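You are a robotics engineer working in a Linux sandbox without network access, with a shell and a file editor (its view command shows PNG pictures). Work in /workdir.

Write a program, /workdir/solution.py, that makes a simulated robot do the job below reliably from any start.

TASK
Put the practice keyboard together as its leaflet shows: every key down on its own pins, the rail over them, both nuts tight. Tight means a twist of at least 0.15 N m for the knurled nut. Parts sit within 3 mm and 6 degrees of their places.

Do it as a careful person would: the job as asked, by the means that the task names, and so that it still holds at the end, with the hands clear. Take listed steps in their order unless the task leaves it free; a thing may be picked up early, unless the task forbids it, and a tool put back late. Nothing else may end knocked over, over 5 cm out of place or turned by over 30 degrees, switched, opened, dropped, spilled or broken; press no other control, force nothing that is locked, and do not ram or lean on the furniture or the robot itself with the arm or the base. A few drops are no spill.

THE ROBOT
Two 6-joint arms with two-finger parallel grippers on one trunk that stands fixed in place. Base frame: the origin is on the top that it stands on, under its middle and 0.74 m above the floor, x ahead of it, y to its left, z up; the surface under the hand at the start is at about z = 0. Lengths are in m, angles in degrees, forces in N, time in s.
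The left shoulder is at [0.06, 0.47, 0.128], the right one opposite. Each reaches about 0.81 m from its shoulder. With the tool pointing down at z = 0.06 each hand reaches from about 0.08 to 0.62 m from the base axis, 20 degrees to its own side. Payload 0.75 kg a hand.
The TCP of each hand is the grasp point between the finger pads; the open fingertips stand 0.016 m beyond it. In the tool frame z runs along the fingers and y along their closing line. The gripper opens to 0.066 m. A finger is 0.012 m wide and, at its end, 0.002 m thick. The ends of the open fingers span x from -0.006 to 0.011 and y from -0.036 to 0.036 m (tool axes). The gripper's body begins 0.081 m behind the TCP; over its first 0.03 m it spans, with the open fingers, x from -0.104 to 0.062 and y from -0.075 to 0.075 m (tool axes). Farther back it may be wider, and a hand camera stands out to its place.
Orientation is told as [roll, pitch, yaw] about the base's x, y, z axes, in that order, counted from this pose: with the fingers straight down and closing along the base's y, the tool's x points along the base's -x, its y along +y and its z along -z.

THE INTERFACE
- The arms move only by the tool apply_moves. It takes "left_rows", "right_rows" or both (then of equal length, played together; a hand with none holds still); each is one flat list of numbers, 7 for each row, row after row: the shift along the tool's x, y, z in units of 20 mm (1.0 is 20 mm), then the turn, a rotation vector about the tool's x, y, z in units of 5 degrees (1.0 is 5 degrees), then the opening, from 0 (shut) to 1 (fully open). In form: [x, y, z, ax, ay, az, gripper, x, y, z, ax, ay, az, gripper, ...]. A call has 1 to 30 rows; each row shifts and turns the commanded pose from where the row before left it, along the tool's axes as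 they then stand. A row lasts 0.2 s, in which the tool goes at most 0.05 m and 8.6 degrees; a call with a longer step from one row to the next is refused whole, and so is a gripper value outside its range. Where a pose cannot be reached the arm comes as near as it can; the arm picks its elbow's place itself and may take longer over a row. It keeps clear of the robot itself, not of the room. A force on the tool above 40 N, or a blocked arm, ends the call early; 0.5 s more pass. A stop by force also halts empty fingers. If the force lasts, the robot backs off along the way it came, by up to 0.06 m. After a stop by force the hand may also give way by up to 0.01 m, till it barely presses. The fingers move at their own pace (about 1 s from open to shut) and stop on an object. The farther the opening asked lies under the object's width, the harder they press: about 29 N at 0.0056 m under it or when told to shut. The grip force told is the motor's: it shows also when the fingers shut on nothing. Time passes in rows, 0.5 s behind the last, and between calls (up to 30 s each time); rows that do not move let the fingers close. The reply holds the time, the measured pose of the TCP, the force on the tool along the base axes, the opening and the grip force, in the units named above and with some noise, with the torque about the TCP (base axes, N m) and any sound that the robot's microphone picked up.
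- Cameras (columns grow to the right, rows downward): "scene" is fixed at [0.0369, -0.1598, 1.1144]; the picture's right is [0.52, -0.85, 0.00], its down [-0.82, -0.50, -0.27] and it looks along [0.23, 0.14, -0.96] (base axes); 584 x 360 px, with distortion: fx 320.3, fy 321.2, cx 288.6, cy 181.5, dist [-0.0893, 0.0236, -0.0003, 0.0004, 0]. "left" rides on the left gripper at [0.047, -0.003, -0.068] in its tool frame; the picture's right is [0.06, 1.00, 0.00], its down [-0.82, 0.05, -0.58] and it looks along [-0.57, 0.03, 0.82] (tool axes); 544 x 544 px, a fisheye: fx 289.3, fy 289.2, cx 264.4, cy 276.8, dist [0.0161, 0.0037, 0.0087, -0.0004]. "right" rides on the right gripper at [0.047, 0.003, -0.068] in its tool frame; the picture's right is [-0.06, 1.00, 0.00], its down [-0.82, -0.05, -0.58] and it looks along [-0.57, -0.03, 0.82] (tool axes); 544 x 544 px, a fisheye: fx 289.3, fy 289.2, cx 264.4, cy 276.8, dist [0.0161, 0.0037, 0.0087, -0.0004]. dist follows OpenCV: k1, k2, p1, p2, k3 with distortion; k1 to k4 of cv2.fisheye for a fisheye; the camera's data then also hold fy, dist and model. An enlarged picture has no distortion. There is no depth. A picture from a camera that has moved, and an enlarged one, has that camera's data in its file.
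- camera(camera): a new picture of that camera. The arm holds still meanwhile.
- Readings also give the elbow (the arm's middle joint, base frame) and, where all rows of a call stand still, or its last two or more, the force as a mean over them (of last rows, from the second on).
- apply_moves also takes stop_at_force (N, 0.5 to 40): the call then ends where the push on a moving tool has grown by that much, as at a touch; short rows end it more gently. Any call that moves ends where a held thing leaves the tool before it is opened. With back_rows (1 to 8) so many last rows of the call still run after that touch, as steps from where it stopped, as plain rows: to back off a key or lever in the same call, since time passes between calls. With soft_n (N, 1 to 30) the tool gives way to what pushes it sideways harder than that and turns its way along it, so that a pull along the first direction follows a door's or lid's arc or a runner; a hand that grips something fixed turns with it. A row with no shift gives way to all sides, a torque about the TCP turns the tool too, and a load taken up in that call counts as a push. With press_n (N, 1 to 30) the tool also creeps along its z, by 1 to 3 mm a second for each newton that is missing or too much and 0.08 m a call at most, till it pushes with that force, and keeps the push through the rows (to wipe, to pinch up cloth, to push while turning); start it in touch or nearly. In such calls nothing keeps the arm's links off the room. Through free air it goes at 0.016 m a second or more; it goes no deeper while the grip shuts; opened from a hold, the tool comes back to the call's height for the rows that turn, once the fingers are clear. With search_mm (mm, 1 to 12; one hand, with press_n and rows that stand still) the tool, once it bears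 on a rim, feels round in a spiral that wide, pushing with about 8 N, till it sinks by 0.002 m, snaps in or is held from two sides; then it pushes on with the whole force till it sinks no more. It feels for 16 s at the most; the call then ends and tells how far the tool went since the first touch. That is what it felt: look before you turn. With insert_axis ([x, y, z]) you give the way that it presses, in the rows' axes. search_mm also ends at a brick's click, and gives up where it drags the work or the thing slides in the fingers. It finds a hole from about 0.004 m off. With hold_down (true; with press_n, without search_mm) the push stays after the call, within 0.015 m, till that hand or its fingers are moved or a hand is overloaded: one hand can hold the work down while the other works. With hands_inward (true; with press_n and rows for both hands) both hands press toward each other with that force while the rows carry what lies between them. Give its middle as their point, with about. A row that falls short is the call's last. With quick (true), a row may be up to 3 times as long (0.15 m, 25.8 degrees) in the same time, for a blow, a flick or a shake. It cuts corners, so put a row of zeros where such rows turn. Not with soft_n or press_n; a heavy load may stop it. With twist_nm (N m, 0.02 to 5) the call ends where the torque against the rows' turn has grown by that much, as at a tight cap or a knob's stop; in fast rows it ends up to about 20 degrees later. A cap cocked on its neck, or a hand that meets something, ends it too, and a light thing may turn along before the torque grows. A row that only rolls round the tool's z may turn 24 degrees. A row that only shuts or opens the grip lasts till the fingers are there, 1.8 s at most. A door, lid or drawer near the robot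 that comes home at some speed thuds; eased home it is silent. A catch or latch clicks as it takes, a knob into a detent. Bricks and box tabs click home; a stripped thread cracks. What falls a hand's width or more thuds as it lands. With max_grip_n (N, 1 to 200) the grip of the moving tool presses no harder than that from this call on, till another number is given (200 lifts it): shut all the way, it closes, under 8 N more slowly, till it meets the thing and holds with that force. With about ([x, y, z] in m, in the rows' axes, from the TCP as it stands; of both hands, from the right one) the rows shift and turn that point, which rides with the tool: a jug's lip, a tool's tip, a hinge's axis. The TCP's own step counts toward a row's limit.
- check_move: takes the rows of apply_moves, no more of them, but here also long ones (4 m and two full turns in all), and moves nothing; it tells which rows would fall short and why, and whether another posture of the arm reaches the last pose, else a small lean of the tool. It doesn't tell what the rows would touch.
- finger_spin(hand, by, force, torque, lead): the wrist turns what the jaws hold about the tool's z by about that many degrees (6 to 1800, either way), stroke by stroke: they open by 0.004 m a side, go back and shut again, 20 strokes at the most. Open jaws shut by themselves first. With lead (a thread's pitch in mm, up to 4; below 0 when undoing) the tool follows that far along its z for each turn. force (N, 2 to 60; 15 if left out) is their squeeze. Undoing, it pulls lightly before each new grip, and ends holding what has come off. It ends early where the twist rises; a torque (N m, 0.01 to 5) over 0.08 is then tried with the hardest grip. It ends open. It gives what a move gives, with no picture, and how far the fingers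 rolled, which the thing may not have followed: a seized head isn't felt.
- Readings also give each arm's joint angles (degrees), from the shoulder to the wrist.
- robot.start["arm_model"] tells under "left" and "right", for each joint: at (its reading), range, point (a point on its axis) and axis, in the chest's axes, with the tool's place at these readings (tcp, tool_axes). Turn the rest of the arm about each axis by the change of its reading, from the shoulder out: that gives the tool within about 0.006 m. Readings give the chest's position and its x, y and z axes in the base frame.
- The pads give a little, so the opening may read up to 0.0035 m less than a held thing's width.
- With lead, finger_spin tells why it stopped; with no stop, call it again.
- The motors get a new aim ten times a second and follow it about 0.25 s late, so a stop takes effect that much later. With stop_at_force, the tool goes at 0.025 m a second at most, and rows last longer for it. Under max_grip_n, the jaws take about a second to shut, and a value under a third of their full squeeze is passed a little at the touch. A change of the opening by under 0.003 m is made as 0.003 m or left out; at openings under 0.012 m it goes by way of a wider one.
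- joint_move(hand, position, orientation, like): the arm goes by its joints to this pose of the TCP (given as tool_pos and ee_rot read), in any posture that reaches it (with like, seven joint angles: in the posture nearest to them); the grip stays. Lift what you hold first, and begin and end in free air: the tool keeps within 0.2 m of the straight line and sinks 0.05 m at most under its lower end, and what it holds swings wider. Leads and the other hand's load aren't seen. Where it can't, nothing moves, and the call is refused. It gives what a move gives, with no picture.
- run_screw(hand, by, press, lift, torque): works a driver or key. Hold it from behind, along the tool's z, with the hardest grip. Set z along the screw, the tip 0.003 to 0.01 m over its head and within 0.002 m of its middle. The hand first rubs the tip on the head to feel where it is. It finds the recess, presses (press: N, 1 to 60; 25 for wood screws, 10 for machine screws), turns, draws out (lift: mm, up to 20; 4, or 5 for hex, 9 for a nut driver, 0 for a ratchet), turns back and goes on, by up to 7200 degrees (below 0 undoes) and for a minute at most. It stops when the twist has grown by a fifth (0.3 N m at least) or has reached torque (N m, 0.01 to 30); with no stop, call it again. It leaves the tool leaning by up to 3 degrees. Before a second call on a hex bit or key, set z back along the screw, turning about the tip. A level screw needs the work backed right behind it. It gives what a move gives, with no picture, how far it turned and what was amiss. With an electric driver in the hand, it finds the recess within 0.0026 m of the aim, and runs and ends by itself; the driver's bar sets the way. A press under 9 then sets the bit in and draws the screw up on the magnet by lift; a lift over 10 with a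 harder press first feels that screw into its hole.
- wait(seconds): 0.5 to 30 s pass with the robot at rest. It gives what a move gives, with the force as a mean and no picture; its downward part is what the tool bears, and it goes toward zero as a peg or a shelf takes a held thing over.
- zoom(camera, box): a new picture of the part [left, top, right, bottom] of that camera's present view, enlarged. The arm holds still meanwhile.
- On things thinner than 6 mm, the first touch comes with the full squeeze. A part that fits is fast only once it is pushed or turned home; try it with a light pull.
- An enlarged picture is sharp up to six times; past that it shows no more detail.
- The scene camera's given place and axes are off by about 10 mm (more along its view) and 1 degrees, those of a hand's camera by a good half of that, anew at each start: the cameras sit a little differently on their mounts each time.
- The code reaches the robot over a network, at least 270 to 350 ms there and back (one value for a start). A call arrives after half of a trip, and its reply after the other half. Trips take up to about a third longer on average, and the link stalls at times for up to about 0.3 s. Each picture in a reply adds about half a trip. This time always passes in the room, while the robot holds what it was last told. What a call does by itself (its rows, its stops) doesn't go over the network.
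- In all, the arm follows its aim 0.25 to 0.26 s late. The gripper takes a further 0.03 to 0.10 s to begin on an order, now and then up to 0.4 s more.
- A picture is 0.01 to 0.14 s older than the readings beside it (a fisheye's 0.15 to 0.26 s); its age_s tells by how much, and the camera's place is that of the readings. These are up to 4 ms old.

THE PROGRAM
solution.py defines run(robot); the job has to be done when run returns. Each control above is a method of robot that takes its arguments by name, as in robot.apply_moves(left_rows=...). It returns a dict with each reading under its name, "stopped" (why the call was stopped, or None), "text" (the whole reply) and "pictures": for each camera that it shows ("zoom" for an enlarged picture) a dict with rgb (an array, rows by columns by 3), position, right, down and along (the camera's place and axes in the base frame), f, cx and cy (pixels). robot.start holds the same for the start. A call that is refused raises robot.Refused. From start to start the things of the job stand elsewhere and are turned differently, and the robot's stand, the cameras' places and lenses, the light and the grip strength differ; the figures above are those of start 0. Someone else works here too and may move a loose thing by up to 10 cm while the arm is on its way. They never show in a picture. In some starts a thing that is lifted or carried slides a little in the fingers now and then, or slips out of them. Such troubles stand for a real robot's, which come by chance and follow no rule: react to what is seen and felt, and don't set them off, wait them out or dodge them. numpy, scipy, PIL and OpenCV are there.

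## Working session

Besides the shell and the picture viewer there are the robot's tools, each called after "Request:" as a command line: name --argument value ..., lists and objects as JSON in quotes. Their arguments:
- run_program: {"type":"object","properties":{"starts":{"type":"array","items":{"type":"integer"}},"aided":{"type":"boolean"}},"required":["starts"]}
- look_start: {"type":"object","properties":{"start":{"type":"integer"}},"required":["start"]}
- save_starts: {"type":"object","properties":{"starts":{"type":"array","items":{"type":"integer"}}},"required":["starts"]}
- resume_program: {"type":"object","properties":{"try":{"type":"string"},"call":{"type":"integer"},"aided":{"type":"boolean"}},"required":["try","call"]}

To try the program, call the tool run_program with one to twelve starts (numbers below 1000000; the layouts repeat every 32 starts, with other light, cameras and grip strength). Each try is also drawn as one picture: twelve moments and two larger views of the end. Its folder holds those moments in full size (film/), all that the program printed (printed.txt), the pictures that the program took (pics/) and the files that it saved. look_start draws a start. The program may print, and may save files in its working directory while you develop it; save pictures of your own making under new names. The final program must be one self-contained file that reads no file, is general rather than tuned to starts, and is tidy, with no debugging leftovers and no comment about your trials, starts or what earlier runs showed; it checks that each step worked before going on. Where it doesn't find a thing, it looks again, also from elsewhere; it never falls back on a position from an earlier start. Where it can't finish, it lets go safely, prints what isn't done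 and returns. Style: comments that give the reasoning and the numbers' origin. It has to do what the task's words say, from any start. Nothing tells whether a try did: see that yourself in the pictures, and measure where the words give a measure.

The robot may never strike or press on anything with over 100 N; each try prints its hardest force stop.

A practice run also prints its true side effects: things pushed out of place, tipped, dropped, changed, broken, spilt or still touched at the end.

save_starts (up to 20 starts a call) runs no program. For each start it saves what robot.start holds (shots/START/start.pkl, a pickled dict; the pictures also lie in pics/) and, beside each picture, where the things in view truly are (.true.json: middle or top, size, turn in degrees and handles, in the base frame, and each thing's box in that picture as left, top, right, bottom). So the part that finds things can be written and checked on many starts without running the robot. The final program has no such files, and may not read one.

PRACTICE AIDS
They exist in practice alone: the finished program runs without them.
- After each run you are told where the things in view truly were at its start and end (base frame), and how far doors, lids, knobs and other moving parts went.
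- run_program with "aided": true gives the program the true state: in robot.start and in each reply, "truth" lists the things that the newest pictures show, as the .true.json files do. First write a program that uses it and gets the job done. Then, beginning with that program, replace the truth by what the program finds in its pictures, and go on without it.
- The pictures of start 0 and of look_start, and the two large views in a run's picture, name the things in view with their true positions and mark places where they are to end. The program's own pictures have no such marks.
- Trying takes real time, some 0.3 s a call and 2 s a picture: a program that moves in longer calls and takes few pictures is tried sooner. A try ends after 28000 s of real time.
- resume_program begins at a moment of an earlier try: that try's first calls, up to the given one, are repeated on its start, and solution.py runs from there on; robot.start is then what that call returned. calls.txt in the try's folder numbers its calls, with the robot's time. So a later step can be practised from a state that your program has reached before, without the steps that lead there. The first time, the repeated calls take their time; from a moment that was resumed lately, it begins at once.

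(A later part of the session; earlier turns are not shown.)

```bash
cd /workdir; sed -n 521,1010p solution.py
```

```text
    def line(self, q, T, pace=30.):
        """Joint angles along a straight way from q to T. The tool turns as the joints do, so within their range."""
        start, goal = self.true_tool(q, self.errors), self.joints_for(T)
        count = int(max(norm(T[:3, 3] - start[:3, 3]) / pace, abs(goal - q).max() / 5)) + 1
        path = []
        for share in np.arange(1, count + 1) / count:
            U = self.true_tool(q + share * (goal - q), self.errors)
            U[:3, 3] = start[:3, 3] + share * (T[:3, 3] - start[:3, 3])
            between = self.joints_for(U)
            path.append(between if between[2] > 25 else q + share * (goal - q))
        return path

    def go(self, T, pace=30., first=(), free=True):
        """A straight move, after the joint angles in first. It ends gently, so the joints stop where they should."""
        path = [self.q, *first]
        *path, goal = path + self.line(path[-1], T, pace)
        self.follow(path[1:] + [goal + s * (path[-1] - goal) for s in EASE], free)

    def settle(self, T, slack=1.):
        """Comes down to T afresh until all joints are close to it; small corrections would only stick and slip."""
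        goal = self.joints_for(T)
        back = self.joints_for(shift(z=8) @ T) - goal
        # On a stretched arm the shoulder hardly has to move for that. It is then lifted all the same.
        back[1] = min(back[1], -LOOSEN[1])
        back = np.where(SIDEWAYS | (back > 0), 1, -1) * np.maximum(abs(back), LOOSEN)
        lag = self.lag.copy()
        for attempt in range(10):
            off = abs(self.q - goal) > slack * CLOSE
            # The longer it takes, the more it will do that the joints' errors just cancel at the fingertips.
            miss = moved(self.tool, [0, 0, TIP]) - moved(T, [0, 0, TIP])
            if abs(miss[2]) < 2.5 and (not off.any() or np.hypot(*miss[:2]) < 0.2 * slack * attempt):
                break
            if miss[2] > 8 and attempt > 1:
                self.lag = lag
                raise Trouble('the hand has come down on something')
            self.follow([np.where(off | ~SIDEWAYS, goal + s * back, self.q) for s in (1, 1, *EASE)])

    def anchor(self):
        """Rows only shift the commanded pose, which the robot also changes by itself. A joint move sets it anew."""
        T = forward(self.side, self.command)
        angles = Rotation.from_matrix((T @ turn('y', 180))[:3, :3]).as_euler('xyz', degrees=True)
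        with suppress(self.robot.Refused):
            self.note(self.robot.joint_move(hand=self.side, position=(T[:3, 3] / 1000).tolist(),
                                            orientation=angles.tolist(),
                                            like=list(self.reply[self.side + '_joint angles'])))
            self.adrift = False

    def grip(self, opening):
        self.opening = opening
        self.play([self.command])

    def rise(self):
        """The turn of the shoulder alone that lifts the tool by a millimetre."""
        shoulder = np.eye(6)[1]
        return shoulder / (self.true_tool(self.q + shoulder, self.errors) - self.tool)[2, 3]

    def lift(self, height, pace=15.):
        q = self.joints_for(shift(z=height) @ self.tool)
        if q[2] < 25 or q[4] > 124:     # the elbow or the wrist would run out of range
            q = self.q + height * self.rise()
        self.go(self.true_tool(q, self.errors), pace)
        if self.adrift:
            self.anchor()

    def look(self):
        return View(self.robot.camera(camera=self.side)['pictures'][self.side], self, self.q)


# ---------------------------------------------------------------- finding things from above

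CELL = 2.
GRID = np.stack(np.meshgrid(np.arange(-100, 760, CELL), np.arange(-800, 800, CELL), indexing='ij'), -1)


def table_colour(view):
    """The brown that fills most of a picture. Colours are taken relative to it, which cancels the light."""
    r, g, b = (pixels := view.rgb[::4, ::4].reshape(-1, 3)).T
    brown = pixels[(g > 0.52 * r) & (g < 0.82 * r) & (b < 0.8 * g) & (r > 70)]
    return np.percentile(brown, 60, axis=0) if len(brown) > 200 else np.array(COLOUR['table'], float)


def from_above(view, height):
    """The picture laid on a level plane, and how steeply it sees each cell (0: not at all)."""
    points = np.dstack([GRID, np.full(GRID.shape[:2], height)])
    pixels = view.project(points)
    coarse = np.stack(np.meshgrid(*[np.arange(2., n, 4) for n in view.size]), -1)
    hidden = np.isfinite(view.expect([], coarse.reshape(-1, 2))[0]).reshape(coarse.shape[:2])
    hidden = cv2.dilate(hidden.astype(np.uint8), np.ones((5, 5)))
    hidden = cv2.remap(hidden, *(pixels / 4).astype(np.float32).transpose(2, 0, 1), cv2.INTER_NEAREST)
    rays = view.pose[:3, 3] - points
    steep = rays[..., 2] / norm(rays, axis=2)
    return view.at(pixels) / table_colour(view), steep * (view.inside(pixels) & (hidden == 0) & (steep > 0.4))


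def mosaic(views, height):
    """Each cell from the view that sees it most steeply; unseen cells pass for bare table."""
    image, best = np.ones(GRID.shape[:2] + (3,), np.float32), np.zeros(GRID.shape[:2])
    for view in views:
        colours, steep = from_above(view, height)
        better = steep > best
        image[better], best[better] = colours[better], steep[better]
    return image


def tint(relative):
    """Two colour ratios, which shadows leave alone, and a little of the brightness. Bare table gives zeros."""
    red, green, blue = np.moveaxis(np.log(relative + 0.02), -1, 0)
    # Limited to ivory's values, or a few cells of bright colour would outweigh a whole key.
    return np.dstack([2 * (green - red), blue - red, 0.4 * green]).clip(-1, 1).astype(np.float32)


def template(shape):
    """A shape's tint from above with a rim of table, and where the first cell is in the shape's frame."""
    low, high = shape.bounds[:, :2]
    rim = 10
    x, y = (np.arange(a - rim, b + rim + 1, CELL) for a, b in zip(low, high))
    eye = np.array([0.01, 0.01, 5000])
    rays = np.stack(np.meshgrid(x, y, 0, indexing='ij'), -1).reshape(-1, 3) - eye
    depth, colour = shape.cast(np.eye(4), eye, rays / eye[2])
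    colour = np.where(np.isfinite(depth)[:, None], colour / COLOUR['table'], 1)
    return cv2.blur(tint(colour.reshape(len(x), len(y), 3)), (2, 2)), np.array([x[0], y[0]]) - CELL / 2


def matches(image, shape, count=1, step=4):
    """Where an upright shape best matches a mosaic: (correlation, pose), the best first."""
    pattern, corner = template(shape)
    seen = np.argwhere((image != 1).any(2))
    outline = cv2.convexHull(seen.astype(np.int32))[:, 0] * CELL + GRID[0, 0]
    # A little noise keeps the faint grain of the table from matching anything.
    image = tint(image) + np.random.default_rng(0).normal(0, 0.06, image.shape).astype(np.float32)
    found = []
    for yaw in range(0, 360, step):
        R = turn('z', yaw)[:2, :2]
        low, high = (outline @ R).min(0) - 30, (outline @ R).max(0) + 30
        size = np.maximum((high - low) / CELL, pattern.shape[:2]).astype(int)
        warp = np.c_[R[::-1, ::-1], ((R @ low - GRID[0, 0]) / CELL)[::-1]]
        turned = cv2.warpAffine(image, warp, tuple(size[::-1]), flags=cv2.INTER_LINEAR | cv2.WARP_INVERSE_MAP,
                                borderMode=cv2.BORDER_REPLICATE)
        score = cv2.matchTemplate(turned, pattern, cv2.TM_CCOEFF_NORMED)
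        peaks = np.argwhere((score == cv2.dilate(score, np.ones((9, 9)))) & (score > 0.35))
        found += [(score[tuple(cell)], flat(*R @ (low + CELL * cell - corner), yaw)) for cell in peaks]
    best = []
    for score, T in sorted(found, key=lambda match: -match[0]):
        if len(best) < count and all(shape.distance(moved(inv(U) @ T, shape.middle)) > 6 for _, U in best):
            best.append((score, T))
    return best


def end_for_end(shape, T):
    middle = moved(T, shape.middle)
    return shift(*middle) @ turn('z', 180) @ shift(*-middle) @ T


def erase(image, scene):
    """Paints known things out of a mosaic, so that they can't be taken for others."""
    for shape, T in scene:
        (x0, y0, z0), (x1, y1, z1) = shape.bounds + [[-4], [4]]
        corners = moved(T, [(x, y, z) for x in (x0, x1) for y in (y0, y1) for z in (z0, z1)])
        cells = np.rint((corners[:, :2] - GRID[0, 0]) / CELL).astype(np.int32)
        cv2.fillConvexPoly(image, cv2.convexHull(cells[:, ::-1].copy()), (1.001,) * 3)


def best_views(views, shape, T, count):
    """The views that show the most of a shape, and from the closest."""
    def worth(view):
        points = moved(T, shape.points[::10])
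        pixels = view.project(points)
        seen = view.inside(pixels) & np.isinf(view.expect([], pixels)[0])
        return np.sum(seen / norm(points - view.pose[:3, 3], axis=1)**2)

    return sorted(views, key=worth, reverse=True)[:count]


def dot_likeness(views, note, T):
    """Cosine between a note's colour and that of a key's dot, both as steps from the white beside it.

    A dot that doesn't show tells nothing, and gets a middling value.
    """
    angles = np.arange(16) * np.pi / 8
    ring, x = np.c_[np.cos(angles), np.sin(angles), 0 * angles], ASIDE[note]
    # The letter takes up the dot's inner 5 mm.
    rings = moved(T, [6.3 * ring + (x, DOT_Y, IVORY), 5 * ring + (x, DOT_Y + 20, IVORY)])
    for view in sorted(views, key=lambda view: norm(view.pose[:3, 3] - rings[0, 0])):
        pixels = view.project(rings)
        if (unit(view.pose[:3, 3] - rings[0, 0]) @ T[:3, 2] > 0.45 and view.inside(pixels).all()
                and np.isinf(view.expect([], pixels.reshape(-1, 2))[0]).all()):
            seen = contrast(*np.median(view.at(pixels), 1))
            return seen @ unit(contrast(np.array(COLOUR[note]), np.array(COLOUR['ivory']))) / (norm(seen) + 0.02)
    return 0.7


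def pivoted(angle):
    """A turn about the line between the pads, in the tool's frame."""
    return shift(z=TIP / 2) @ turn('y', angle) @ shift(z=-TIP / 2)


def tracked(before, view, pose):
    """A key's pose in the hand, from how its hole and its lead have shifted since an earlier picture. None: unmoved.

    The camera rides with the hand, so unlike the key's outline this doesn't depend on what lies behind it.
    """
    strips = [[[(x, middle + y, WOOD) for y in np.arange(-12, 12, 0.4)] for x in (-1.5, 0, 1.5)] for middle in (-4, 84)]

    def slopes(view, poses):
        pixels = view.project(np.array([moved(view.tool @ T, strips) for T in poses]))
        colours = np.log(view.at(pixels.reshape(-1, 60, 2)) + 20).reshape(-1, 2, 3, 60, 3).mean(2)
        return colours[:, :, 3:] - colours[:, :, :-3]

    motions = np.array([(0, 0), *product(np.arange(-35, 35, 0.5), np.arange(-4, 4, 0.4))])
    poses = [pivoted(angle) @ pose @ shift(y=slide) for angle, slide in motions]
    old, new = slopes(before, [pose]), slopes(view, poses)
    # 1 is a perfect match. A lead that is lost in the glare gives 0 everywhere.
    alike = 2 * (old * new).sum((2, 3)) / ((old**2 + new**2).sum((2, 3)) + 0.1)
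    best = np.argmax(alike.sum(1) - abs(motions) @ [0.01, 0.08] - 0.15 * motions.any(1))
    return poses[best] if best and alike[0, 0] < 0.88 else None


def slot_filled(views, T):
    """Between its neighbours a sharp has few clear edges. It is there if its tail is as pale as theirs."""
    points, shares = moved(T, [[(x, y, WOOD) for y in range(10, 75, 4)] for x in (-13, 0, 13)]), []
    for view in views:
        pixels = view.project(points)
        shows = (view.inside(pixels) & np.isinf(view.expect([], pixels.reshape(-1, 2))[0]).reshape(3, -1))
        left, tail, right = view.at(pixels).sum(2) * shows
        if (shows := shows[1] & (shows[0] | shows[2])).sum() > 4:
            shares.append(np.median(tail[shows] / np.maximum(left, right)[shows]))
    return min(shares, default=0) > 0.75


# ---------------------------------------------------------------- finding things that lie anyhow

def unexplained(view, scene, shape):
    """For every second pixel: how much better a shape's colours suit it than the known scene's (-1 to 1), and depth."""
    pixels = np.stack(np.meshgrid(*[np.arange(0., n, 2) for n in view.size]), -1)
    depth, colour = view.expect(scene + [(TABLE, np.eye(4))], pixels.reshape(-1, 2))
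    seen = tint(view.at(pixels) / table_colour(view))
    known = tint(np.nan_to_num(colour / COLOUR['table'], nan=1).reshape(seen.shape))
    # The known scene may be off by two pixels.
    misfit = np.min([norm(seen - np.roll(known, off, (0, 1)), axis=2) for off in product((-1, 0, 1), repeat=2)], 0)
    palette = shape.colour[np.ptp(shape.box[:, :2], axis=2).max(1) > 20]
    palette = tint(np.r_[palette, SHADE * palette][None] / COLOUR['table'])
    gain = np.clip((misfit - norm(seen[:, :, None] - palette, axis=3).min(2)) / 0.3, -1, 1)
    gain = cv2.GaussianBlur(gain, (0, 0), 1.5)
    # A patch far larger than the shape (a leaflet, the room) tells nothing. A stick fills a third of this window.
    crowd = cv2.blur(np.maximum(gain, 0), (41, 41)) * (1.4 if shape.size[1] > 50 else 3.5)
    return np.minimum(gain, np.maximum(gain - crowd, 0)), depth.reshape(gain.shape)


def axes(views, scene, shape, allowed, count):
    """Frames whose y lies along a stretch as long as the shape that all views show as unexplained."""
    maps, random = [unexplained(view, scene, shape) for view in views], np.random.default_rng(0)

    def evidence(points):
        total, seen = 0, 0
        for view, (gain, depth) in zip(views, maps):
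            pixels = view.project(points)
            cells = tuple(np.moveaxis(np.clip(pixels / 2, 0, view.size // 2 - 1).round().astype(int), -1, 0)[::-1])
            distance = norm(points - view.pose[:3, 3], axis=-1)
            shows = view.inside(pixels) & (distance < np.minimum(depth[cells] - 4, 450))
            total, seen = total + shows * gain[cells], seen + shows
        return total / np.maximum(seen, 3)

    seeds = np.zeros((0, 3))
    for view, (gain, _) in zip(views, maps):
        rays = view.rays(2. * random.permutation(np.argwhere(gain > 0.2)).repeat(4, 0)[:30000, ::-1])
        points = view.pose[:3, 3] + rays * (random.uniform(4, 85, (len(rays), 1)) - view.pose[2, 3]) / rays[:, 2:]
        points = points[evidence(points) > 0.2]
        seeds = np.r_[seeds, points[allowed(points)]]
    length, found = shape.size[1] - 10, []
    while len(found) < count and len(seeds):
        # Lines through pairs of seeds are bred for a few rounds: the best 40 get 25 jittered offspring each.
        middle, other = random.choice(seeds, (2, 5000))
        way = other - middle + random.normal(0, 1, middle.shape)
        middle = middle + way / 2 * (length > 50)
        for spread in (6, 4, 3, 2, 1, 0):
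            way = unit(way)
            line = middle[:, None] + np.linspace(-0.5, 0.5, 21)[:, None] * length * way[:, None]
            score = evidence(line)
            for T in found:
                score[(abs(moved(inv(T), line)) < (14, length / 2 + 10, 14)).all(-1)] = 0
            score = score.mean(1) - (line[..., 2].min(1) < 4) - (abs(way[:, 2]) > 0.4)
            middle, way = (a[np.argsort(-score)[:40]].repeat(25, 0) for a in (middle, way))
            middle += spread * (random.normal(0, 0.6, way.shape) + way * random.normal(0, length / 60, (len(way), 1)))
            way += random.normal(0, spread / length, way.shape)
        (x, y, z), middle = way[0], middle[0]
        if length < 50:
            middle = np.mean([middle, *seeds[norm(seeds - middle, axis=1) < 18]], 0)
        found.append(shift(*middle) @ turn('z', np.arctan2(-x, y) / RAD) @ turn('x', np.arcsin(z) / RAD))
        seeds = seeds[(abs(moved(inv(found[-1]), seeds)) > (18, length / 2 + 10, 18)).any(1)]
    return found


# ---------------------------------------------------------------- calibration

# Standard deviations of Arm.errors, after the sizes that the robot's description gives for them.
ERROR_SPREAD = np.array([2, 0.5, 0.5, 3, 3, 3, 6, 6, 6, 0.7, 0.7, 0.7, 1, 1, 1])


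def calibrate(sightings, bed):
    """Sets the arms' errors so that all sightings agree on one level bed, and returns its pose.

    A sighting is a view, the bed's pose in that camera's frame, and that pose's information matrix.
    """
    arms = list(dict.fromkeys(view.arm for view, _, _ in sightings))
    floor = np.diag(np.square([0.3, 0.3, 0.3, 0.15, 0.15, 0.15]))    # what the joint model leaves over
    weights = [np.linalg.cholesky(np.linalg.inv(np.linalg.inv(H) + floor)).T for _, _, H in sightings]

    def misfit(x):
        errors = dict(zip(arms, x[3:].reshape(-1, 15)))
        rows = [W @ gap(view.arm.true_camera(view.q, errors[view.arm]) @ seen, flat(*x[:3]))
                for (view, seen, _), W in zip(sightings, weights)]
        # A sighting that is far off counts less and less, as it is likely a wrong fit.
        rows = [row / (1 + row @ row / 25)**0.25 for row in rows]
        return np.concatenate(rows + [e / ERROR_SPREAD for e in errors.values()])

    x = least_squares(misfit, np.concatenate([bed[:2, 3], [yaw_of(bed)]] + [arm.errors for arm in arms])).x
    for arm, errors in zip(arms, x[3:].reshape(-1, 15)):
        arm.errors = errors
    return flat(*x[:3])


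# ---------------------------------------------------------------- where the hands may go

# The hand's outline in the tool's frame, measured in the other hand's pictures: the fingers' cross-sections as
# (z, x from, x to, thickness), then corners of the fingers' rail, the camera, the bracket behind, and the wrist.
FINGER = [(16, -6, 6, 2), (8, -6, 8, 5.5), (0, -8, 10, 9), (-10, -10, 14, 13), (-20, -13, 18, 17), (-30, -17, 21, 20),
          (-40, -22, 24, 22), (-55, -30, 30, 22)]
BODY = np.array([(x, y, z) for xs, half, zs in (((-25, 25), 76, (-75, -103)), ((62,), 22, (-66, -95)),
                                                ((-118, -60), 30, (-94, -140)), ((-40, 40), 40, (-225,)))
                 for x in xs for y in np.linspace(-half, half, 5) for z in zs])
CARD_LEAN, CARD_TOP = 0.3, 340.     # the leaflets lean back by 20 degrees; 0.3 leaves a reserve


def hand_points(opening):
    return np.r_[BODY, [(x, s * (opening / 2 + y), z) for z, *xs, thick in FINGER
                        for x in xs for y in (0, thick) for s in (-1, 1)]]


def reachable(arm, T):
    """Within the joints' ranges, and with the elbow bent enough to leave room for lag and corrections."""
    q = arm.joints_for(T)
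    return (q > [-125, -50, 30, -80, 15, -170]).all() and (q < [125, 66, 150, 80, 121, 170]).all()


def card_feet(image):
    """Points along the lower edges of the standing leaflets: long straight steps from table to a deep pale area."""
    pale = np.interp(tint(image)[..., :2].mean(2), (0.2, 0.45), (0, 1))

    def band(near, far):
        return np.mean([np.roll(pale, -k, 0) for k in range(int(near / CELL), int(far / CELL))], 0)

    # Drawings darken up to 60 % of a leaflet's face. Each cell of a run has to earn 0.35, so a run ends with its edge.
    far_side = (GRID[:, 0, 0] >= 400) & (GRID[:, 0, 0] <= 640)
    edge = (np.minimum(band(0, 10), 2.5 * band(30, 110)) - band(-10, 0) - 0.35)[far_side]
    edge[[0, -1]] = -1
    rows, columns = np.indices(edge.shape)
    lines = np.vstack([np.rint(rows + slope * (columns - columns.mean())).clip(0, len(edge) - 1).astype(np.int16)
                       for slope in np.arange(-0.1, 0.1, 0.005)])
    # A leaflet is 420 mm wide. Longer runs would bridge the gap between two that stand in line.
    feet, longest = np.zeros((0, 2)), int(450 / CELL)
    for _ in range(6):
        sums = np.cumsum(edge[lines, columns[0]], 1)
        gain = sums - minimum_filter1d(sums, longest, mode='nearest', origin=(longest - 1) // 2)
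        line, last = np.unravel_index(gain.argmax(), gain.shape)
        if gain[line, last] > 20:
            first = max(0, last - longest)
            run = np.linspace(first + sums[line, first:last].argmin(), last, 70).astype(int)
            feet = np.r_[feet, GRID[far_side][lines[line, run], run]]
            edge[:, run[0]:last + 1] = -1
    return feet


def clearances(points, feet):
    """How far each point is from the leaflets, the robot's mast and the feet of its arms."""
    mast = np.hypot(points[:, 0], points[:, 1]) - np.where(points[:, 2] < 90, 50, 30)
    stands = np.hypot(points[:, 0] - SHOULDER['left'][0], abs(points[:, 1]) - SHOULDER['left'][1]) - 90
    ahead = feet[:, 0] + CARD_LEAN * points[:, 2:] - points[:, :1]
    cards = np.hypot(np.maximum(ahead, 0), points[:, 1:2] - feet[:, 1]).min(1, initial=np.inf)
    return np.min([mast, stands, np.where(points[:, 2] < CARD_TOP, cards, np.inf)], 0)


def clearance(points, feet):
    return clearances(points, feet).min()


def viewpoints(arm, target, feet, low, high, seed=0):
    """Up to 100 safe tool poses that look down on a point, with the camera between low and high of it."""
    random, poses = np.random.default_rng(seed), []
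    for _ in range(3000):
        x, y, z = away = random.uniform(low, high)
        T = tool_pose(target + away, np.arctan2(-y, -x) / RAD, -np.arctan2(np.hypot(x, y), z) / RAD)
        # Tipped by 10 degrees, the camera has the point well clear of the fingers.
        T = T @ turn('z', random.uniform(-180, 180)) @ turn('y', 10) @ shift(*-MOUNT[arm.side][:3, 3])
        if (np.hypot(x, y) < 1.2 * z and reachable(arm, T) and reachable(arm, T @ shift(z=15))
                and T[2, 3] > 140 and T[0, 3] > 100 and clearance(moved(T, hand_points(WIDE)), feet) > 50):
            poses.append(T)
            if len(poses) == 100:
                break
    return poses


def bed_viewpoints(arm, bed, feet, count):
    """Tool poses that look at the bed and, taken together, tell the most about the arm's errors."""
    poses, jacobians = viewpoints(arm, bed[:3, 3], feet, (-220, -450, 190), (120, 450, 380)), []
    for q in map(arm.joints_for, poses):
        seen = inv(arm.true_camera(q, arm.errors)) @ bed
        J = np.array([gap(bed, arm.true_camera(q, arm.errors + e) @ seen) for e in np.diag(ERROR_SPREAD)]).T
        # A fit is good to about 0.5 mm and 0.2 degrees from 250 mm away, and worse from farther.
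        noise = np.repeat([0.5, 0.2], 3) * (norm(seen[:3, 3]) / 250)**1.5
        jacobians.append(np.c_[J, 50 * np.eye(6)[:, [0, 1, 5]]] / noise[:, None])
    information, chosen = np.eye(18), []
    for _ in range(min(count, len(poses))):
        best = np.argmax([np.linalg.slogdet(information + J.T @ J)[1] for J in jacobians])
        J = jacobians.pop(best)
        information += J.T @ J
        chosen.append(poses.pop(best))
    return sorted(chosen, key=lambda T: arm.joints_for(T)[5])


# ---------------------------------------------------------------- planning

CARRY = 125.        # the TCP's height on the way: a held part then passes about 35 above the studs
LAY_BY = 3.         # the cost of laying a part down on the way; a grasp that leans by 20 degrees costs 1
NUT_WIDTH = 23.5    # as the pads read it: they sink into the knurl
GAP = 7.            # room between each open finger and the part; the hand lands within 2 or 3 mm of its aim


class Part:
    def __init__(self, kind):
        self.kind, self.shape = kind, SHAPES[kind]
        self.pose = None        # None while it has to be looked for
        self.seat = None        # its pose in the bed's frame once it is in place
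        self.fresh = False      # whether it has only just been found

    def at_rest(self):
        """Its pose laid exactly on the table, unless it is too far from that to be lying there."""
        lie = self.shape.lie(roll_of(self.pose))
        T = self.pose @ inv(lie)
        return levelled(T) @ lie if T[2, 3] < 7 and T[2, 2] > np.cos(4 * RAD) else self.pose

    def spine(self):
        return moved(self.pose, self.shape.middle + np.linspace(-0.5, 0.5, 25)[:, None] * self.shape.size * [0, 1, 0])


class Grasp:
    """A way to hold a part. Only a fine one shows the camera enough, and leaves room, to fit the part to the bed."""

    def __init__(self, lie, tips, width, cost, yaw, pitch=0, roll=0, room=GAP):
        self.lie, self.y, self.width, self.opening = lie, tips[1], width, width + 2 * room
        self.pose = turn('y', -lie) @ tool_pose(tips, yaw, pitch, roll) @ shift(z=-TIP)
        self.fine = lie == cost == roll == 0 and abs(pitch) <= 20
        self.lean = np.hypot(pitch, roll)
        self.cost = cost + (pitch / 20)**2 + (roll / 10)**2 + 0.3 * (yaw < 0) + (GAP - room)
        self.outline = hand_points(self.opening)
        # Once lifted, a part turns flat against the pads.
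        self.lifted = Grasp(lie, tips, width, cost, yaw, pitch) if roll else self


def nut_grasps(lie):
    """A tipped nut gets a quarter turn about the line between the pads: taken leaning one way, set down the other.

    The hand can lean by 40 degrees toward its bracket and by 50 toward its camera before either meets the table.
    """
    x, z, yaws = {0: (0, 4, range(0, 360, 30)), 180: (0, -10, range(0, 360, 30)), 90: (9, -2, (0, 180))}[lie]
    found = [Grasp(lie, (x, 0, z), NUT_WIDTH, 12 * (lie > 0), yaw, pitch)
             for pitch in (0, -20, 20, -30, 30) for yaw in yaws]
    # Where there is no room for that, a nut on its side is taken by its faces.
    found += [Grasp(lie, (7, 0, z), 14, 14, yaw, pitch)
              for pitch in (0, -20, 20, -40, 40) for yaw in (90, -90) if lie == 90]
    for yaw, (side, pitch) in product(yaws if lie == 180 else [0] * (lie == 90), ((0, 40), (180, -50))):
        # The fingertips end 2.5 mm past the nut's axis, and their lower corner stays 2 mm over the table.
        tips = moved(turn('z', yaw), (-2.5, 0, -7.5)) if lie == 180 else np.array([7, 0, -2.5])
        found.insert(0, grasp := Grasp(lie, tips, NUT_WIDTH, -(pitch / 20)**2, yaw + side, pitch))
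        after = moved(turn('y', -90), (-2.5, 0, -7.5) if lie == 180 else tips)
        grasp.lifted = Grasp(lie - 90, after, NUT_WIDTH, 0, side, pitch - 90 * np.sign(pitch))
    return found


@lru_cache(None)
def grasps(kind, lie):
    """All grasps for a kind of part, from places along it given as (fingertips' x, y and z, width, cost)."""
    if kind == 'nut':
        return nut_grasps(lie)
    width, height = {'rail': (22, 12), 'sharp': (11.5, 16)}.get(kind) or (TAIL_WIDTH[kind], 16)
    side = round(np.sin(lie * RAD))
    floor = {0: 0, 180: -height}.get(lie, -width / 2)
    if kind == 'rail':
        # It balances at its middle. On its side it is to be handed over, so each hand takes it 30 mm from there.
        places = [(side * height / 2, y, floor + 3.5, height if side else width, abs(abs(y) - 30 * abs(side)) / 40)
```

```bash
cd /workdir; sed -n 1011,1500p solution.py
```

```text
                  for y in (0, -30, 30, -60, 60, -90, 90, -112, 112)]
    elif lie == 180:
        places = [(0, y, 1 - 0.6 * height, width, cost) for y, cost in ((15, 1), (60, 2), (35, 2), (88, 6))]
    elif lie:
        x, z = side * height / 2, 3.5 - width / 2
        places = [(x, y, z, height, cost) for y, cost in ((30, 0), (10, 1), (60, 1), (88, 6))]
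        places.append((side * 14, -48, -2, 28, 6) if kind == 'sharp' else (x, -85, z, IVORY, 6))
    elif kind == 'sharp':
        places = [(0, -20, 19, 10, 0), (0, -48, 18, 10, 4),
                  (0, 15, 7, width, 1), (0, 45, 7, width, 2), (0, 88, 6, width, 6)]
    else:
        # Beside the F and the high C there is no gap for a finger, so they are held higher up.
        places = [(0, -18, 10 if kind in ('green', 'pink') else 7, width, 0), (0, -48, 7, width, 2),
                  (0, 20, 7, width, 1), (0, 50, 7, width, 3), (0, 88, 6, width, 8)]
    if kind in NOTES and not side:
        places.append((np.cos(lie * RAD) * ASIDE[kind], -95, floor + 6, 22.4, 8))
    found = []
    for (x, y, z, across, cost), yaw, pitch, roll in product(places, (90, -90), (0, -10, 10, -20, 20, -30, 30, -40, 40),
                                                             (0, -12, 12, -24, 24)):
        # The hand's lowest corner stays 2 mm over the table. Canted, it goes right down to it, and only where its
        # higher finger then gets 5.5 mm of the side: with much less that rides up over the edge.
        tip, cant = abs(np.sin(pitch * RAD)), abs(np.sin(roll * RAD))
        if (across + GAP) * cant < (width if side else height) - 5.5:
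            tips = x, y, max(z, floor + 2 * (roll == 0) + 6 * tip + (across / 2 + GAP) * cant)
            found += [Grasp(lie, tips, across, cost, yaw, pitch, roll, room)
                      for room in (GAP, GAP / 2)[:1 + (roll == 0 and pitch % 20 == 0)]]
    return sorted(found, key=lambda grasp: grasp.cost)


def raised(T):
    """The tool's pose lifted to where it, and what it holds, passes over everything but the leaflets."""
    return shift(z=max(0, CARRY - T[2, 3])) @ T


def ranked(options):
    return sorted((option for option in options if option[0] < np.inf), key=lambda option: option[0])


class Table:
    """What stands where, and which moves that allows."""

    def __init__(self, arms, kinds):
        self.arms, self.parts = arms, [Part(kind) for kind in kinds]
        self.bed, self.feet = None, np.zeros((0, 2))

    def other(self, arm):
        return self.arms[arm is self.arms[0]]

    def loose(self):
        return [part for part in self.parts if part.pose is not None and part.seat is None]

    def scene(self, without=None):
        return [(BED, self.bed)] + [(part.shape, part.pose) for part in self.parts
                                    if part is not without and part.pose is not None]

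    def room(self, points, without=None):
        """How far each point is from the nearest thing."""
        return np.min([shape.distance(moved(inv(T), points))
                       for shape, T in self.scene(without) + [(PIN_ROWS, self.bed)]], axis=0)

    def effort(self, arm, part, pose, grasp, on_bed=False):
        """The cost of having the hand on a part at that pose: tight room and a stretched arm count. inf: can't."""
        T = pose @ grasp.pose
        stretch = norm(moved(raised(T), [0, 0, -HAND]) - SHOULDER[arm.side])
        if stretch > 600 or not (reachable(arm, T) and reachable(arm, raised(T))):
            return np.inf
        points = moved(T, grasp.outline)
        clear, room = clearance(points, self.feet), points[:len(BODY), 2].min() - 5
        if not on_bed:
            room = self.room(points[points[:, 2] < STUD_TOP + 10], part).min(initial=room)
        if room < 1.5 or clear < 4 or points[:, 2].min() < -2:
            return np.inf
        # The leaflets' places are less well known than the parts', so they get 10 mm more wherever that can be had.
        return max(0, stretch - 570) / 15 + max(0, 7 - min(room, clear - 10))**2 / 8

    def on_pin(self, part):
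        off = gap(self.bed @ shift(0, PIN_Y, KEY_SEAT), part.pose)
        return (part.kind in KEYS and not roll_of(part.pose)
                and abs(off[[1, 5]]).max() < 4 and abs(off[0]) < 100 and -5 < off[2] < 18)

    def on_bed(self, part):
        return BED.distance(moved(inv(self.bed), part.spine() * [1, 1, 0])).min() < 2

    def covered(self, part):
        above = part.spine()[:, None] + [(0, 0, 14), (0, 0, 24), (0, 0, 34)]
        return any(other.shape.distance(moved(inv(other.pose), above)).min() < 2
                   for other in self.loose() if other is not part)

    def takes(self, part):
        """(cost, arm, grasp) for all ways to pick a part up, the cheapest first. None while another lies on it."""
        if self.covered(part):
            return []
        on_pins = self.on_pin(part)
        return ranked((grasp.cost + self.effort(arm, part, part.pose, grasp, on_pins and grasp.fine), arm, grasp)
                      for arm in self.arms for grasp in grasps(part.kind, roll_of(part.pose)))

    def free_places(self, part):
        """(cost, pose) for places near the middle where a part could lie well clear of everything else."""
        x, y, yaw = np.random.default_rng(0).uniform((60, -330, 0), (520, 330, 360), (6000, 3)).T
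        poses = np.array([flat(*place) for place in zip(x, y, yaw)])
        low, high = part.shape.bounds
        spine = np.array([((low[0] + high[0]) / 2, y, 5) for y in np.linspace(low[1], high[1], 12)])
        points = np.array([moved(T, spine) for T in poses])
        room = self.room(points, part).min(1) - (high[0] - low[0]) / 2
        return [(max(0, 22 - r) / 6, T) for T, P, r in zip(poses, points, room)
                if r > 10 and clearance(P, self.feet) > 25]

    def route(self, part, seats):
        """(cost, arm, grasp, seat, lay-by) for an upright part's next move.

        It goes to one of the seats, or else to a place on the table from where a better grasp can get it there.
        """
        def cheapest(options, pose, limit, lifted=False):
            best = np.inf, None, None, None
            for cost, arm, grasp, *seat in options:
                if cost >= min(limit, best[0]):
                    break
                cost += self.effort(arm, part, pose, grasp.lifted if lifted else grasp, on_pins and pose is part.pose)
                if cost < min(limit, best[0]):
                    best = cost, arm, grasp, seat[0] if seat else None
            return best

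        takes, on_pins = self.takes(part)[:60], self.on_pin(part)
        # A leaning hand has to swing round with a nut, where an upright one only rolls its wrist.
        swing = 0.25 * (part.kind == 'nut')
        puts = ranked((grasp.cost + swing * grasp.lean + self.effort(arm, part, self.bed @ seat, grasp, True),
                       arm, grasp, seat)
                      for seat in seats for arm in self.arms for grasp in grasps(part.kind, 0) if grasp.fine)
        best = *cheapest(puts if takes else [], part.pose, np.inf), None
        if takes and puts and best[0] > LAY_BY:
            # Where one lay-by won't do, any place that a plain grasp reaches is a start.
            plain = [(3 * LAY_BY + puts[0][0], arm, grasp) for arm in self.arms for grasp in grasps(part.kind, 0)[:2]]
            for cost, pose in self.free_places(part):
                cost += LAY_BY
                cost += min(cheapest(puts, pose, best[0] - cost - takes[0][0])[0],
                            cheapest(plain, pose, best[0] - cost - takes[0][0])[0] + abs(pose[1, 3]) / 100)
                if cost < best[0]:
                    first, arm, grasp, _ = cheapest(takes, pose, best[0] - cost, True)
                    if arm:
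                        best = first + cost, arm, grasp, None, pose
        return best

    def leeway(self, arm, part, grasp):
        """How far, up to 200 mm, the hand can draw a part along its length toward the end that it holds."""
        for way in range(0, 200, 20):
            T = part.pose @ shift(y=np.sign(grasp.y) * (way + 20))
            points = moved(T, part.shape.points[::5])
            if (self.room(points, part).min() < 8 or clearance(points, self.feet) < 4
                    or self.effort(arm, part, T, grasp) == np.inf):
                return way
        return 200

    def meeting(self, giver, part, grasp):
        """A pose in the air, and the other hand's grasp, to take over a tipped part by its neighbouring faces.

        The hands lean 45 degrees each toward their own sides, which keeps their bodies apart; the fingers
        cross, so they stay 45 mm from each other along the part.
        """
        lie = 90 if grasp.lie == 180 else 0
        between = {90: 45, 180: 135, 270: 315}[grasp.lie]
        for second in grasps(part.kind, lie):
            if grasp.lean <= 20 and second.lean == 0 and abs(second.y - grasp.y) >= 45:
                for yaw in (90, -90):
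                    pose = flat(280, 0, yaw, CARRY + 15) @ turn('y', between)
                    if (pose @ grasp.pose)[1, 2] * SIGN[giver.side] < 0 and reachable(giver, pose @ grasp.pose) \
                            and reachable(self.other(giver), pose @ second.pose):
                        return pose, second
        return None

    def stroke(self, arm, stud, pose):
        """The longest clockwise run of tool poses about a stud that starts from this pose at some yaw."""
        best, run = [], []
        for yaw in range(720, 0, -7):
            T = turn('z', yaw) @ pose
            U = shift(*stud) @ T
            free = (reachable(arm, U) and reachable(arm, shift(z=25) @ U) and abs(arm.joints_for(U)[5]) < 160
                    and clearance(moved(U, hand_points(WIDE)), self.feet) > 10)
            run = run + [T] if free else []
            best = max(best, run, key=len)
        return best


# ---------------------------------------------------------------- looking

# The survey's lanes, as distances from the middle. The second set lies between the first.
LANES = (560, 330, 100), (660, 445, 215, 40)
SEATED = 1.5, 1, 1.8, 1.5, 0.7, 1       # for fit: how far a part that was put on the bed may be from its seat


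class Lookout(Table):
    """Moves the hands about and keeps what is known of the table up to date."""

    def travel(self, arm, T, load=np.zeros((0, 3))):
        """Up, across and down to T. Where the straight way passes a leaflet or the mast, it bends round them."""
        def inward(U):
            return shift(np.clip(U[0, 3], 240, 300) - U[0, 3]) @ U

        def high(U):
            """A load that droops needs more height to clear the studs."""
            V = shift(z=max(0, STUD_TOP + 20 - moved(raised(U), load)[:, 2].min(initial=np.inf))) @ raised(U)
            return V if reachable(arm, V) else raised(U)

        def room(path):
            return min(clearance(moved(arm.true_tool(q, arm.errors), outline), self.feet) for q in path)

        if arm.adrift:
            arm.lift(max(10, CARRY - arm.tool[2, 3]))
        arm.anchor()
        outline = np.r_[hand_points(arm.opening), load]
        start, end = high(arm.tool), high(T)
        ways = []
        for stops in ([], [inward(end)], [inward(start)], [inward(start), inward(end)]):
            path = [arm.q]
            for U in [start, *stops, end]:
                if reachable(arm, U):
                    path += arm.line(path[-1], U)
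            ways.append((min(room(path), 30) - 2 * len(stops), path[1:]))
        arm.go(T, 20, max(ways, key=lambda way: way[0])[1])

    def park(self, arm):
        """Ahead of its own shoulder a hand is out of the other's way."""
        T = tool_pose((280, 470 * SIGN[arm.side], 200))
        if norm(T[:3, 3] - arm.tool[:3, 3]) > 30:
            self.travel(arm, T)

    def survey(self, lanes):
        """Pictures of the whole table. The scene camera is too coarse for the parts, and the arms are in its way."""
        views = []
        for arm in self.arms:
            self.park(self.other(arm))
            arm.opening = WIDE
            for i, y in enumerate(lanes):
                for x, pitch in ((200, 30), (290, 10), (390, -15))[::(-1)**i]:
                    T = tool_pose((x, SIGN[arm.side] * y, 230), 0, pitch)
                    if reachable(arm, T) and clearance(moved(T, hand_points(WIDE)), self.feet) > 20:
                        self.travel(arm, T)
                        views.append(arm.look())
        return views

    def prepare(self):
        """Finds the bed, calibrates both arms on it, and finds the parts."""
        for lanes in LANES:
            views = self.survey(lanes)
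            self.feet = card_feet(mosaic(views, 0))
            found = matches(mosaic(views, 15), BED)
            if found and found[0][0] > 0.5:
                break
        else:
            raise Trouble('the key bed is not to be seen')
        self.bed, close_ups, sightings = found[0][1], [], []
        for arm in self.arms[::-1]:
            self.park(self.other(arm))
            for T in bed_viewpoints(arm, self.bed, self.feet, 9):
                self.travel(arm, T)
                close_ups.append(view := arm.look())
                # Until a few sightings have told an arm's errors, the bed may show centimetres from where it should.
                rough = sum(seen[0].arm is arm for seen in sightings) < 3 and matches(mosaic([view], 15), BED)
                guess = rough[0][1] if rough and rough[0][0] > 0.6 else self.bed
                T, quality, information, _ = fit([view], BED, guess, (20, 20, 20, 5, 5, 5), (), (20, 10, 5, 2.5, 1.2))
                if quality > 0.35:
                    sightings.append((view, inv(view.pose) @ T, information))
                    self.bed = calibrate(sightings, self.bed)
        # With the errors known, each picture is fitted again from a close guess.
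        for _ in range(2):
            fits = [(view, *fit([view.renewed()], BED, self.bed, (4, 4, 4, 1, 1, 1), (), (4, 2, 1.2)))
                    for view in close_ups]
            sightings = [(view, inv(view.pose) @ T, H) for view, T, quality, H, _ in fits if quality > 0.35]
            if any(sum(seen[0].arm is arm for seen in sightings) < 4 for arm in self.arms):
                raise Trouble('too few good pictures of the bed to calibrate the arms')
            self.bed = calibrate(sightings, self.bed)
        views = [view.renewed() for view in views]
        self.search(views)
        image = mosaic(views, 0)
        erase(image, self.scene())      # a key before a pale background would pass for a leaflet's foot
        self.feet = card_feet(image)

    def missing(self, kinds=SHAPES):
        return [part for part in self.parts if part.kind in kinds and part.pose is None]

    def claim(self, kind, T, fresh=False):
        """Gives a missing part of this kind that pose, unless something known is there. True if it did."""
        for part in self.missing([kind]):
            if min(shape.distance(moved(inv(U) @ T, part.shape.middle)) for shape, U in self.scene()) > 3:
                part.pose, part.fresh = T, fresh
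                part.pose = part.at_rest()
                return True
        return False

    def search(self, views):
        """Looks for the missing parts among what stands upright on the table."""
        image = mosaic(views, 14)
        # Doubtful white keys wait till all else is painted out, or a look-alike might be taken for them.
        # Outline, colours and dot give up to 1 each, and some 2.6 for a key that shows well.
        for family, least in ((NOTES, 2.1), (['sharp'], 0), (['rail'], 0), (['nut'], 0), (NOTES, 1.2)):
            kinds = [part.kind for part in self.missing(family)]
            if not kinds:
                continue
            scene, found = self.scene(), []
            erase(image, scene)
            shape = SHAPES[kinds[0]] if len(set(kinds)) == 1 else ANY_WHITE
            guesses = matches(image, shape, len(kinds) + 4, 360 if family == ['nut'] else 4)
            if family[0] in KEYS:   # a key's two ends look much alike in a mosaic
                guesses += [(match, end_for_end(shape, T)) for match, T in guesses]
            for match, T in guesses:
                near = best_views(views, shape, T, 2)
                T, quality, *_ = fit(near, shape, T, (6, 8, 1.5, 0.5, 0.5, 3), scene, (10, 5, 2.5, 1.2))
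                for kind in set(kinds) if quality > 0.2 else ():
                    U, quality, *_ = fit(near[:1], SHAPES[kind], T, (3, 3, 1.5, 0.5, 0.5, 1.5), scene, (6, 2.5, 1.2))
                    dot = dot_likeness(near, kind, U) if kind in NOTES else 1
                    # Any small round thing has much of a nut's outline, so more is asked of that.
                    sure = quality > 0.8 and match > 0.7 if kind == 'nut' else quality > 0.4
                    if sure and quality + match + dot > least:
                        # Another kit with look-alikes lies at the table's end, so what is nearer the bed is likelier.
                        found.append((norm((U - self.bed)[:2, 3]) / 1000 - quality - match - dot, kind, U))
            for _, kind, T in ranked(found):
                self.claim(kind, levelled(T))

    def candidates(self, views, kind, place, reach):
        """(cost, kind, pose) for the ways in which a part that has fallen or been moved may lie near a place."""
        def allowed(points):
            return (norm((points - place)[:, :2], axis=1) < reach) & (clearances(points, self.feet) > 5)

        shape, scene, guesses = SHAPES[kind], self.scene(), []
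        for axis in axes(views, scene, shape, allowed, 3 + reach // 100 * (kind == 'nut')):
            turns = product((0, 180), range(0, 360, 30))
            if kind == 'nut':
                axis, turns = shift(*axis[:3, 3]), [(0, 0), (0, 180), *product(range(0, 360, 30), [90])]
            for yaw, roll in turns:
                # The axis runs through the stick, or through the bright top of a nut.
                T = axis @ flat(0, 0, yaw, -6 * (kind == 'nut')) @ turn('y', roll) @ shift(0, -shape.middle[1], -8)
                guesses.append((T, False))
                if roll % 90 == 0 and axis[2, 3] < 24:
                    guesses.append((levelled(T @ turn('y', -roll)) @ shape.lie(roll), True))
        for T, lying in guesses:
            near = best_views(views, shape, T, 3)
            spread = (6, 8, 2, 0.5, 0.5, 3) if lying else (6, 8, 6, 3, 10, 3)
            T, quality, _, count = fit(near, shape, T, spread, scene, (10, 5, 2.5, 1.2))
            dot = dot_likeness(near, kind, T) if kind in NOTES else 0.7
            # The more edge points a pose accounts for the better; a quarter of them are found by chance.
            worth = (quality - 0.25) * count
            if quality > 0.45 and worth > 100 and clearance(moved(T, [shape.middle]), self.feet) > 5:
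                yield -worth * (1 + 0.15 * lying) * (0.5 + dot), kind, T

    def hunt(self, views, place, reach):
        """Looks for the missing parts however they lie. The surest is taken first, as it may hide the others."""
        while kinds := {part.kind for part in self.missing()}:
            found = ranked(option for kind in kinds for option in self.candidates(views, kind, place, reach))
            if not any(self.claim(kind, T, True) for _, kind, T in found):
                break

    def review(self, place, attempt, earlier=()):
        """Looks at a place from three sides. Parts that aren't where they were are hunted for. Returns the views."""
        arm = min(self.arms, key=lambda arm: norm(place - SHOULDER[arm.side]))
        self.park(self.other(arm))
        arm.opening = WIDE
        poses = viewpoints(arm, place * [1, 1, 0], self.feet, (-220, -180, 200), (120, 180, 300), attempt)
        views, doubtful = [], []
        for _ in range(3 if poses else 0):
            self.travel(arm, max(poses, key=lambda T: min((norm((T - view.tool)[:3, 3]) for view in views),
                                                          default=-norm(T[:2, 3] - place[:2]))))
            views.append(arm.look())
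        if views and norm((self.bed[:3, 3] - place)[:2]) < 200:
            self.find_bed(best_views(views, BED, self.bed, 1)[0], arm)
        for part in self.loose() if views else ():
            if norm((part.spine() - place)[:, :2], axis=1).min() < 150:
                T, quality, *_ = fit(best_views(views, part.shape, part.pose, 2), part.shape, part.pose,
                                     (3, 3, 2, 1, 1, 1.5), self.scene(part), (6, 2.5, 1.2))
                part.pose = T if quality > 0.55 else None
                if 0.35 < quality <= 0.55:
                    doubtful.append((part.kind, T))
        # A sharp that is lost over the white keys may have dropped into a slot between them.
        whites_in = all(part.seat is not None for part in self.parts if part.kind in NOTES)
        for seat in (self.bed @ shift(x, PIN_Y, KEY_SEAT) for x in SHARP_X):
            if whites_in and self.missing(['sharp']) and slot_filled(views, seat):
                T, quality, *_ = fit(views, SHAPES['sharp'], seat, SEATED, self.scene(), (4, 2, 1.2))
                if quality > 0.25:
                    self.claim('sharp', T)
        self.hunt([*earlier, *views], place, 250)
        for kind, T in doubtful:
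            self.claim(kind, T)
        return views

    def sight(self, view, part, across, along, least):
        """Corrects a part's pose, given how far it may be off. Returns the share of its edges that show."""
        guess = part.at_rest()
        tilt = (3, 1.5, 4) if guess is part.pose else (1, 0.4, 0.4)
        limits = (across, along, *tilt, across / 2), self.scene(part), np.geomspace(1.5 * across, 1.2, 4)
        T, quality, *_ = fit([view], part.shape, guess, *limits)
        if part.kind in KEYS and quality < 0.7:
            U, reversed_quality, *_ = fit([view], part.shape, end_for_end(part.shape, T), *limits)
            if reversed_quality > max(quality + 0.15, 0.6):
                part.pose = U
                raise Trouble('it lies the other way round')
        if quality < least or part.kind in NOTES and dot_likeness([view], part.kind, T) < 0.1:
            part.pose = None
            raise Trouble('it is not where it was')
        part.pose = T
        return quality

    def confirm(self, view, part):
        """From afar, two white keys of like colours may have been mixed up. From close by, their outlines tell."""
        found = []
        for other in self.parts:
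            # Each key that it might be is tried with the tails in line, and with the heads in line.
            for x in {0, ASIDE[part.kind] - ASIDE[other.kind]} if other.kind in NOTES and other.seat is None else ():
                T, quality, *_ = fit([view], other.shape, part.pose @ shift(x), (2, 1, 1, 0.4, 0.4, 1.5),
                                     self.scene(part), (5, 2.5, 1.2))
                # A wrong outline has a quarter of its edges elsewhere; between equal ones chance makes under 0.1.
                if other is part or quality > 0.8:
                    found.append((-quality - dot_likeness([view], other.kind, T) - 0.15 * (other is part), other, T))
        _, other, T = ranked(found)[0]
        if other is not part:
            part.pose, other.pose = other.pose, T
            raise Trouble(f'this is the {other.kind} key')

    def assembly(self):
        return Group([(BED, np.eye(4))] + [(part.shape, part.seat) for part in self.parts if part.seat is not None])

    def bed_matches(self, views):
        """The bare bed's pattern lies some 18 high. Key by key that rises to the height of their tops."""
        shape = self.assembly()
        return [T for _, T in matches(mosaic(views, min(15 + 3 * len(shape.members), 37)), shape)]

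    def find_bed(self, view, arm):
        """Sights the bed. If that picture won't do, this empty hand looks for it from several sides."""
        with suppress(Trouble):
            return self.sight_bed(view)
        self.park(self.other(arm))
        arm.opening, views = WIDE, []
        for T in bed_viewpoints(arm, self.bed, self.feet, 6):
            self.travel(arm, T)
            views.append(arm.look())
        self.park(arm)
        if not (found := views and self.bed_matches(views)):
            raise Trouble('the bed is not to be found')
        self.bed = found[0]
        return self.sight_bed(best_views(views, BED, self.bed, 1)[0])

    def sight_bed(self, view, guess=None):
        """The pose of the bed, with all that is in place on it, as this picture shows it.

        Close to the hand that is truer than any pose kept from elsewhere, as the arm's errors are in both alike.
        """
        shape, others = self.assembly(), [(part.shape, part.pose) for part in self.loose()]

        def attempt(guess, spread, reaches=(4, 2, 1.2)):
            # However far it has slid, the bed still stands flat on the table.
            level = min(spread, 2.5) * np.array([0.6, 0.12, 0.12])
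            return fit([view], shape, guess, [spread, spread, *level, spread / 4], others, reaches)[:2]

        fits = [attempt(self.bed, 2.5) if guess is None else attempt(guess, 0.8)]
        # The bed is loose. Where it fits poorly, it may have slid, or have been moved.
        if fits[0][1] < 0.45:
            fits.append(attempt(self.bed, 12, (16, 8, 4, 2, 1.2)))
        if max(quality for _, quality in fits) < 0.3:
            fits += [attempt(T, 12, (16, 8, 4, 2, 1.2)) for T in self.bed_matches([view])]
        T, quality = max(fits, key=lambda found: found[1] + 0.05 * (found is fits[0]))
        if quality < 0.22:
            raise Trouble('the bed is not to be made out')
        self.bed = levelled(T)
        for part in self.parts:
            if part.seat is not None:
                part.pose = self.bed @ part.seat
        return T


# ---------------------------------------------------------------- handling

class Hold:
    """A hand and the part that it deals with. pose is the part's in the tool's frame, while the fingers have it."""

    def __init__(self, table, arm, part, grasp):
        self.table, self.arm, self.part, self.grasp = table, arm, part, grasp
        self.pose = self.bed = self.aim = None
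        self.view = None        # the last picture of a key in the fingers
        self.tried = []         # places where it was to be laid down

    def close(self):
        """Grips the part where the hand stands, and checks the width between the pads."""
        arm, part, grasp = self.arm, self.part, self.grasp
        x, y, z = (inv(arm.tool) @ part.pose @ grasp.pose)[:3, 3]
        if max(abs(x), abs(z)) > 4.5 or abs(y) > 6:
            raise Trouble('the hand did not get to it')
        arm.grip(0)
        # The pads give, so the opening reads up to 3.5 mm less than the width.
        if not -3.6 < arm.width - grasp.width < 1.8:
            part.pose = None
            raise Trouble(f'the fingers closed to {arm.width:.0f} mm')
        self.pose = shift(x, 0, z) @ inv(grasp.lifted.pose)
```

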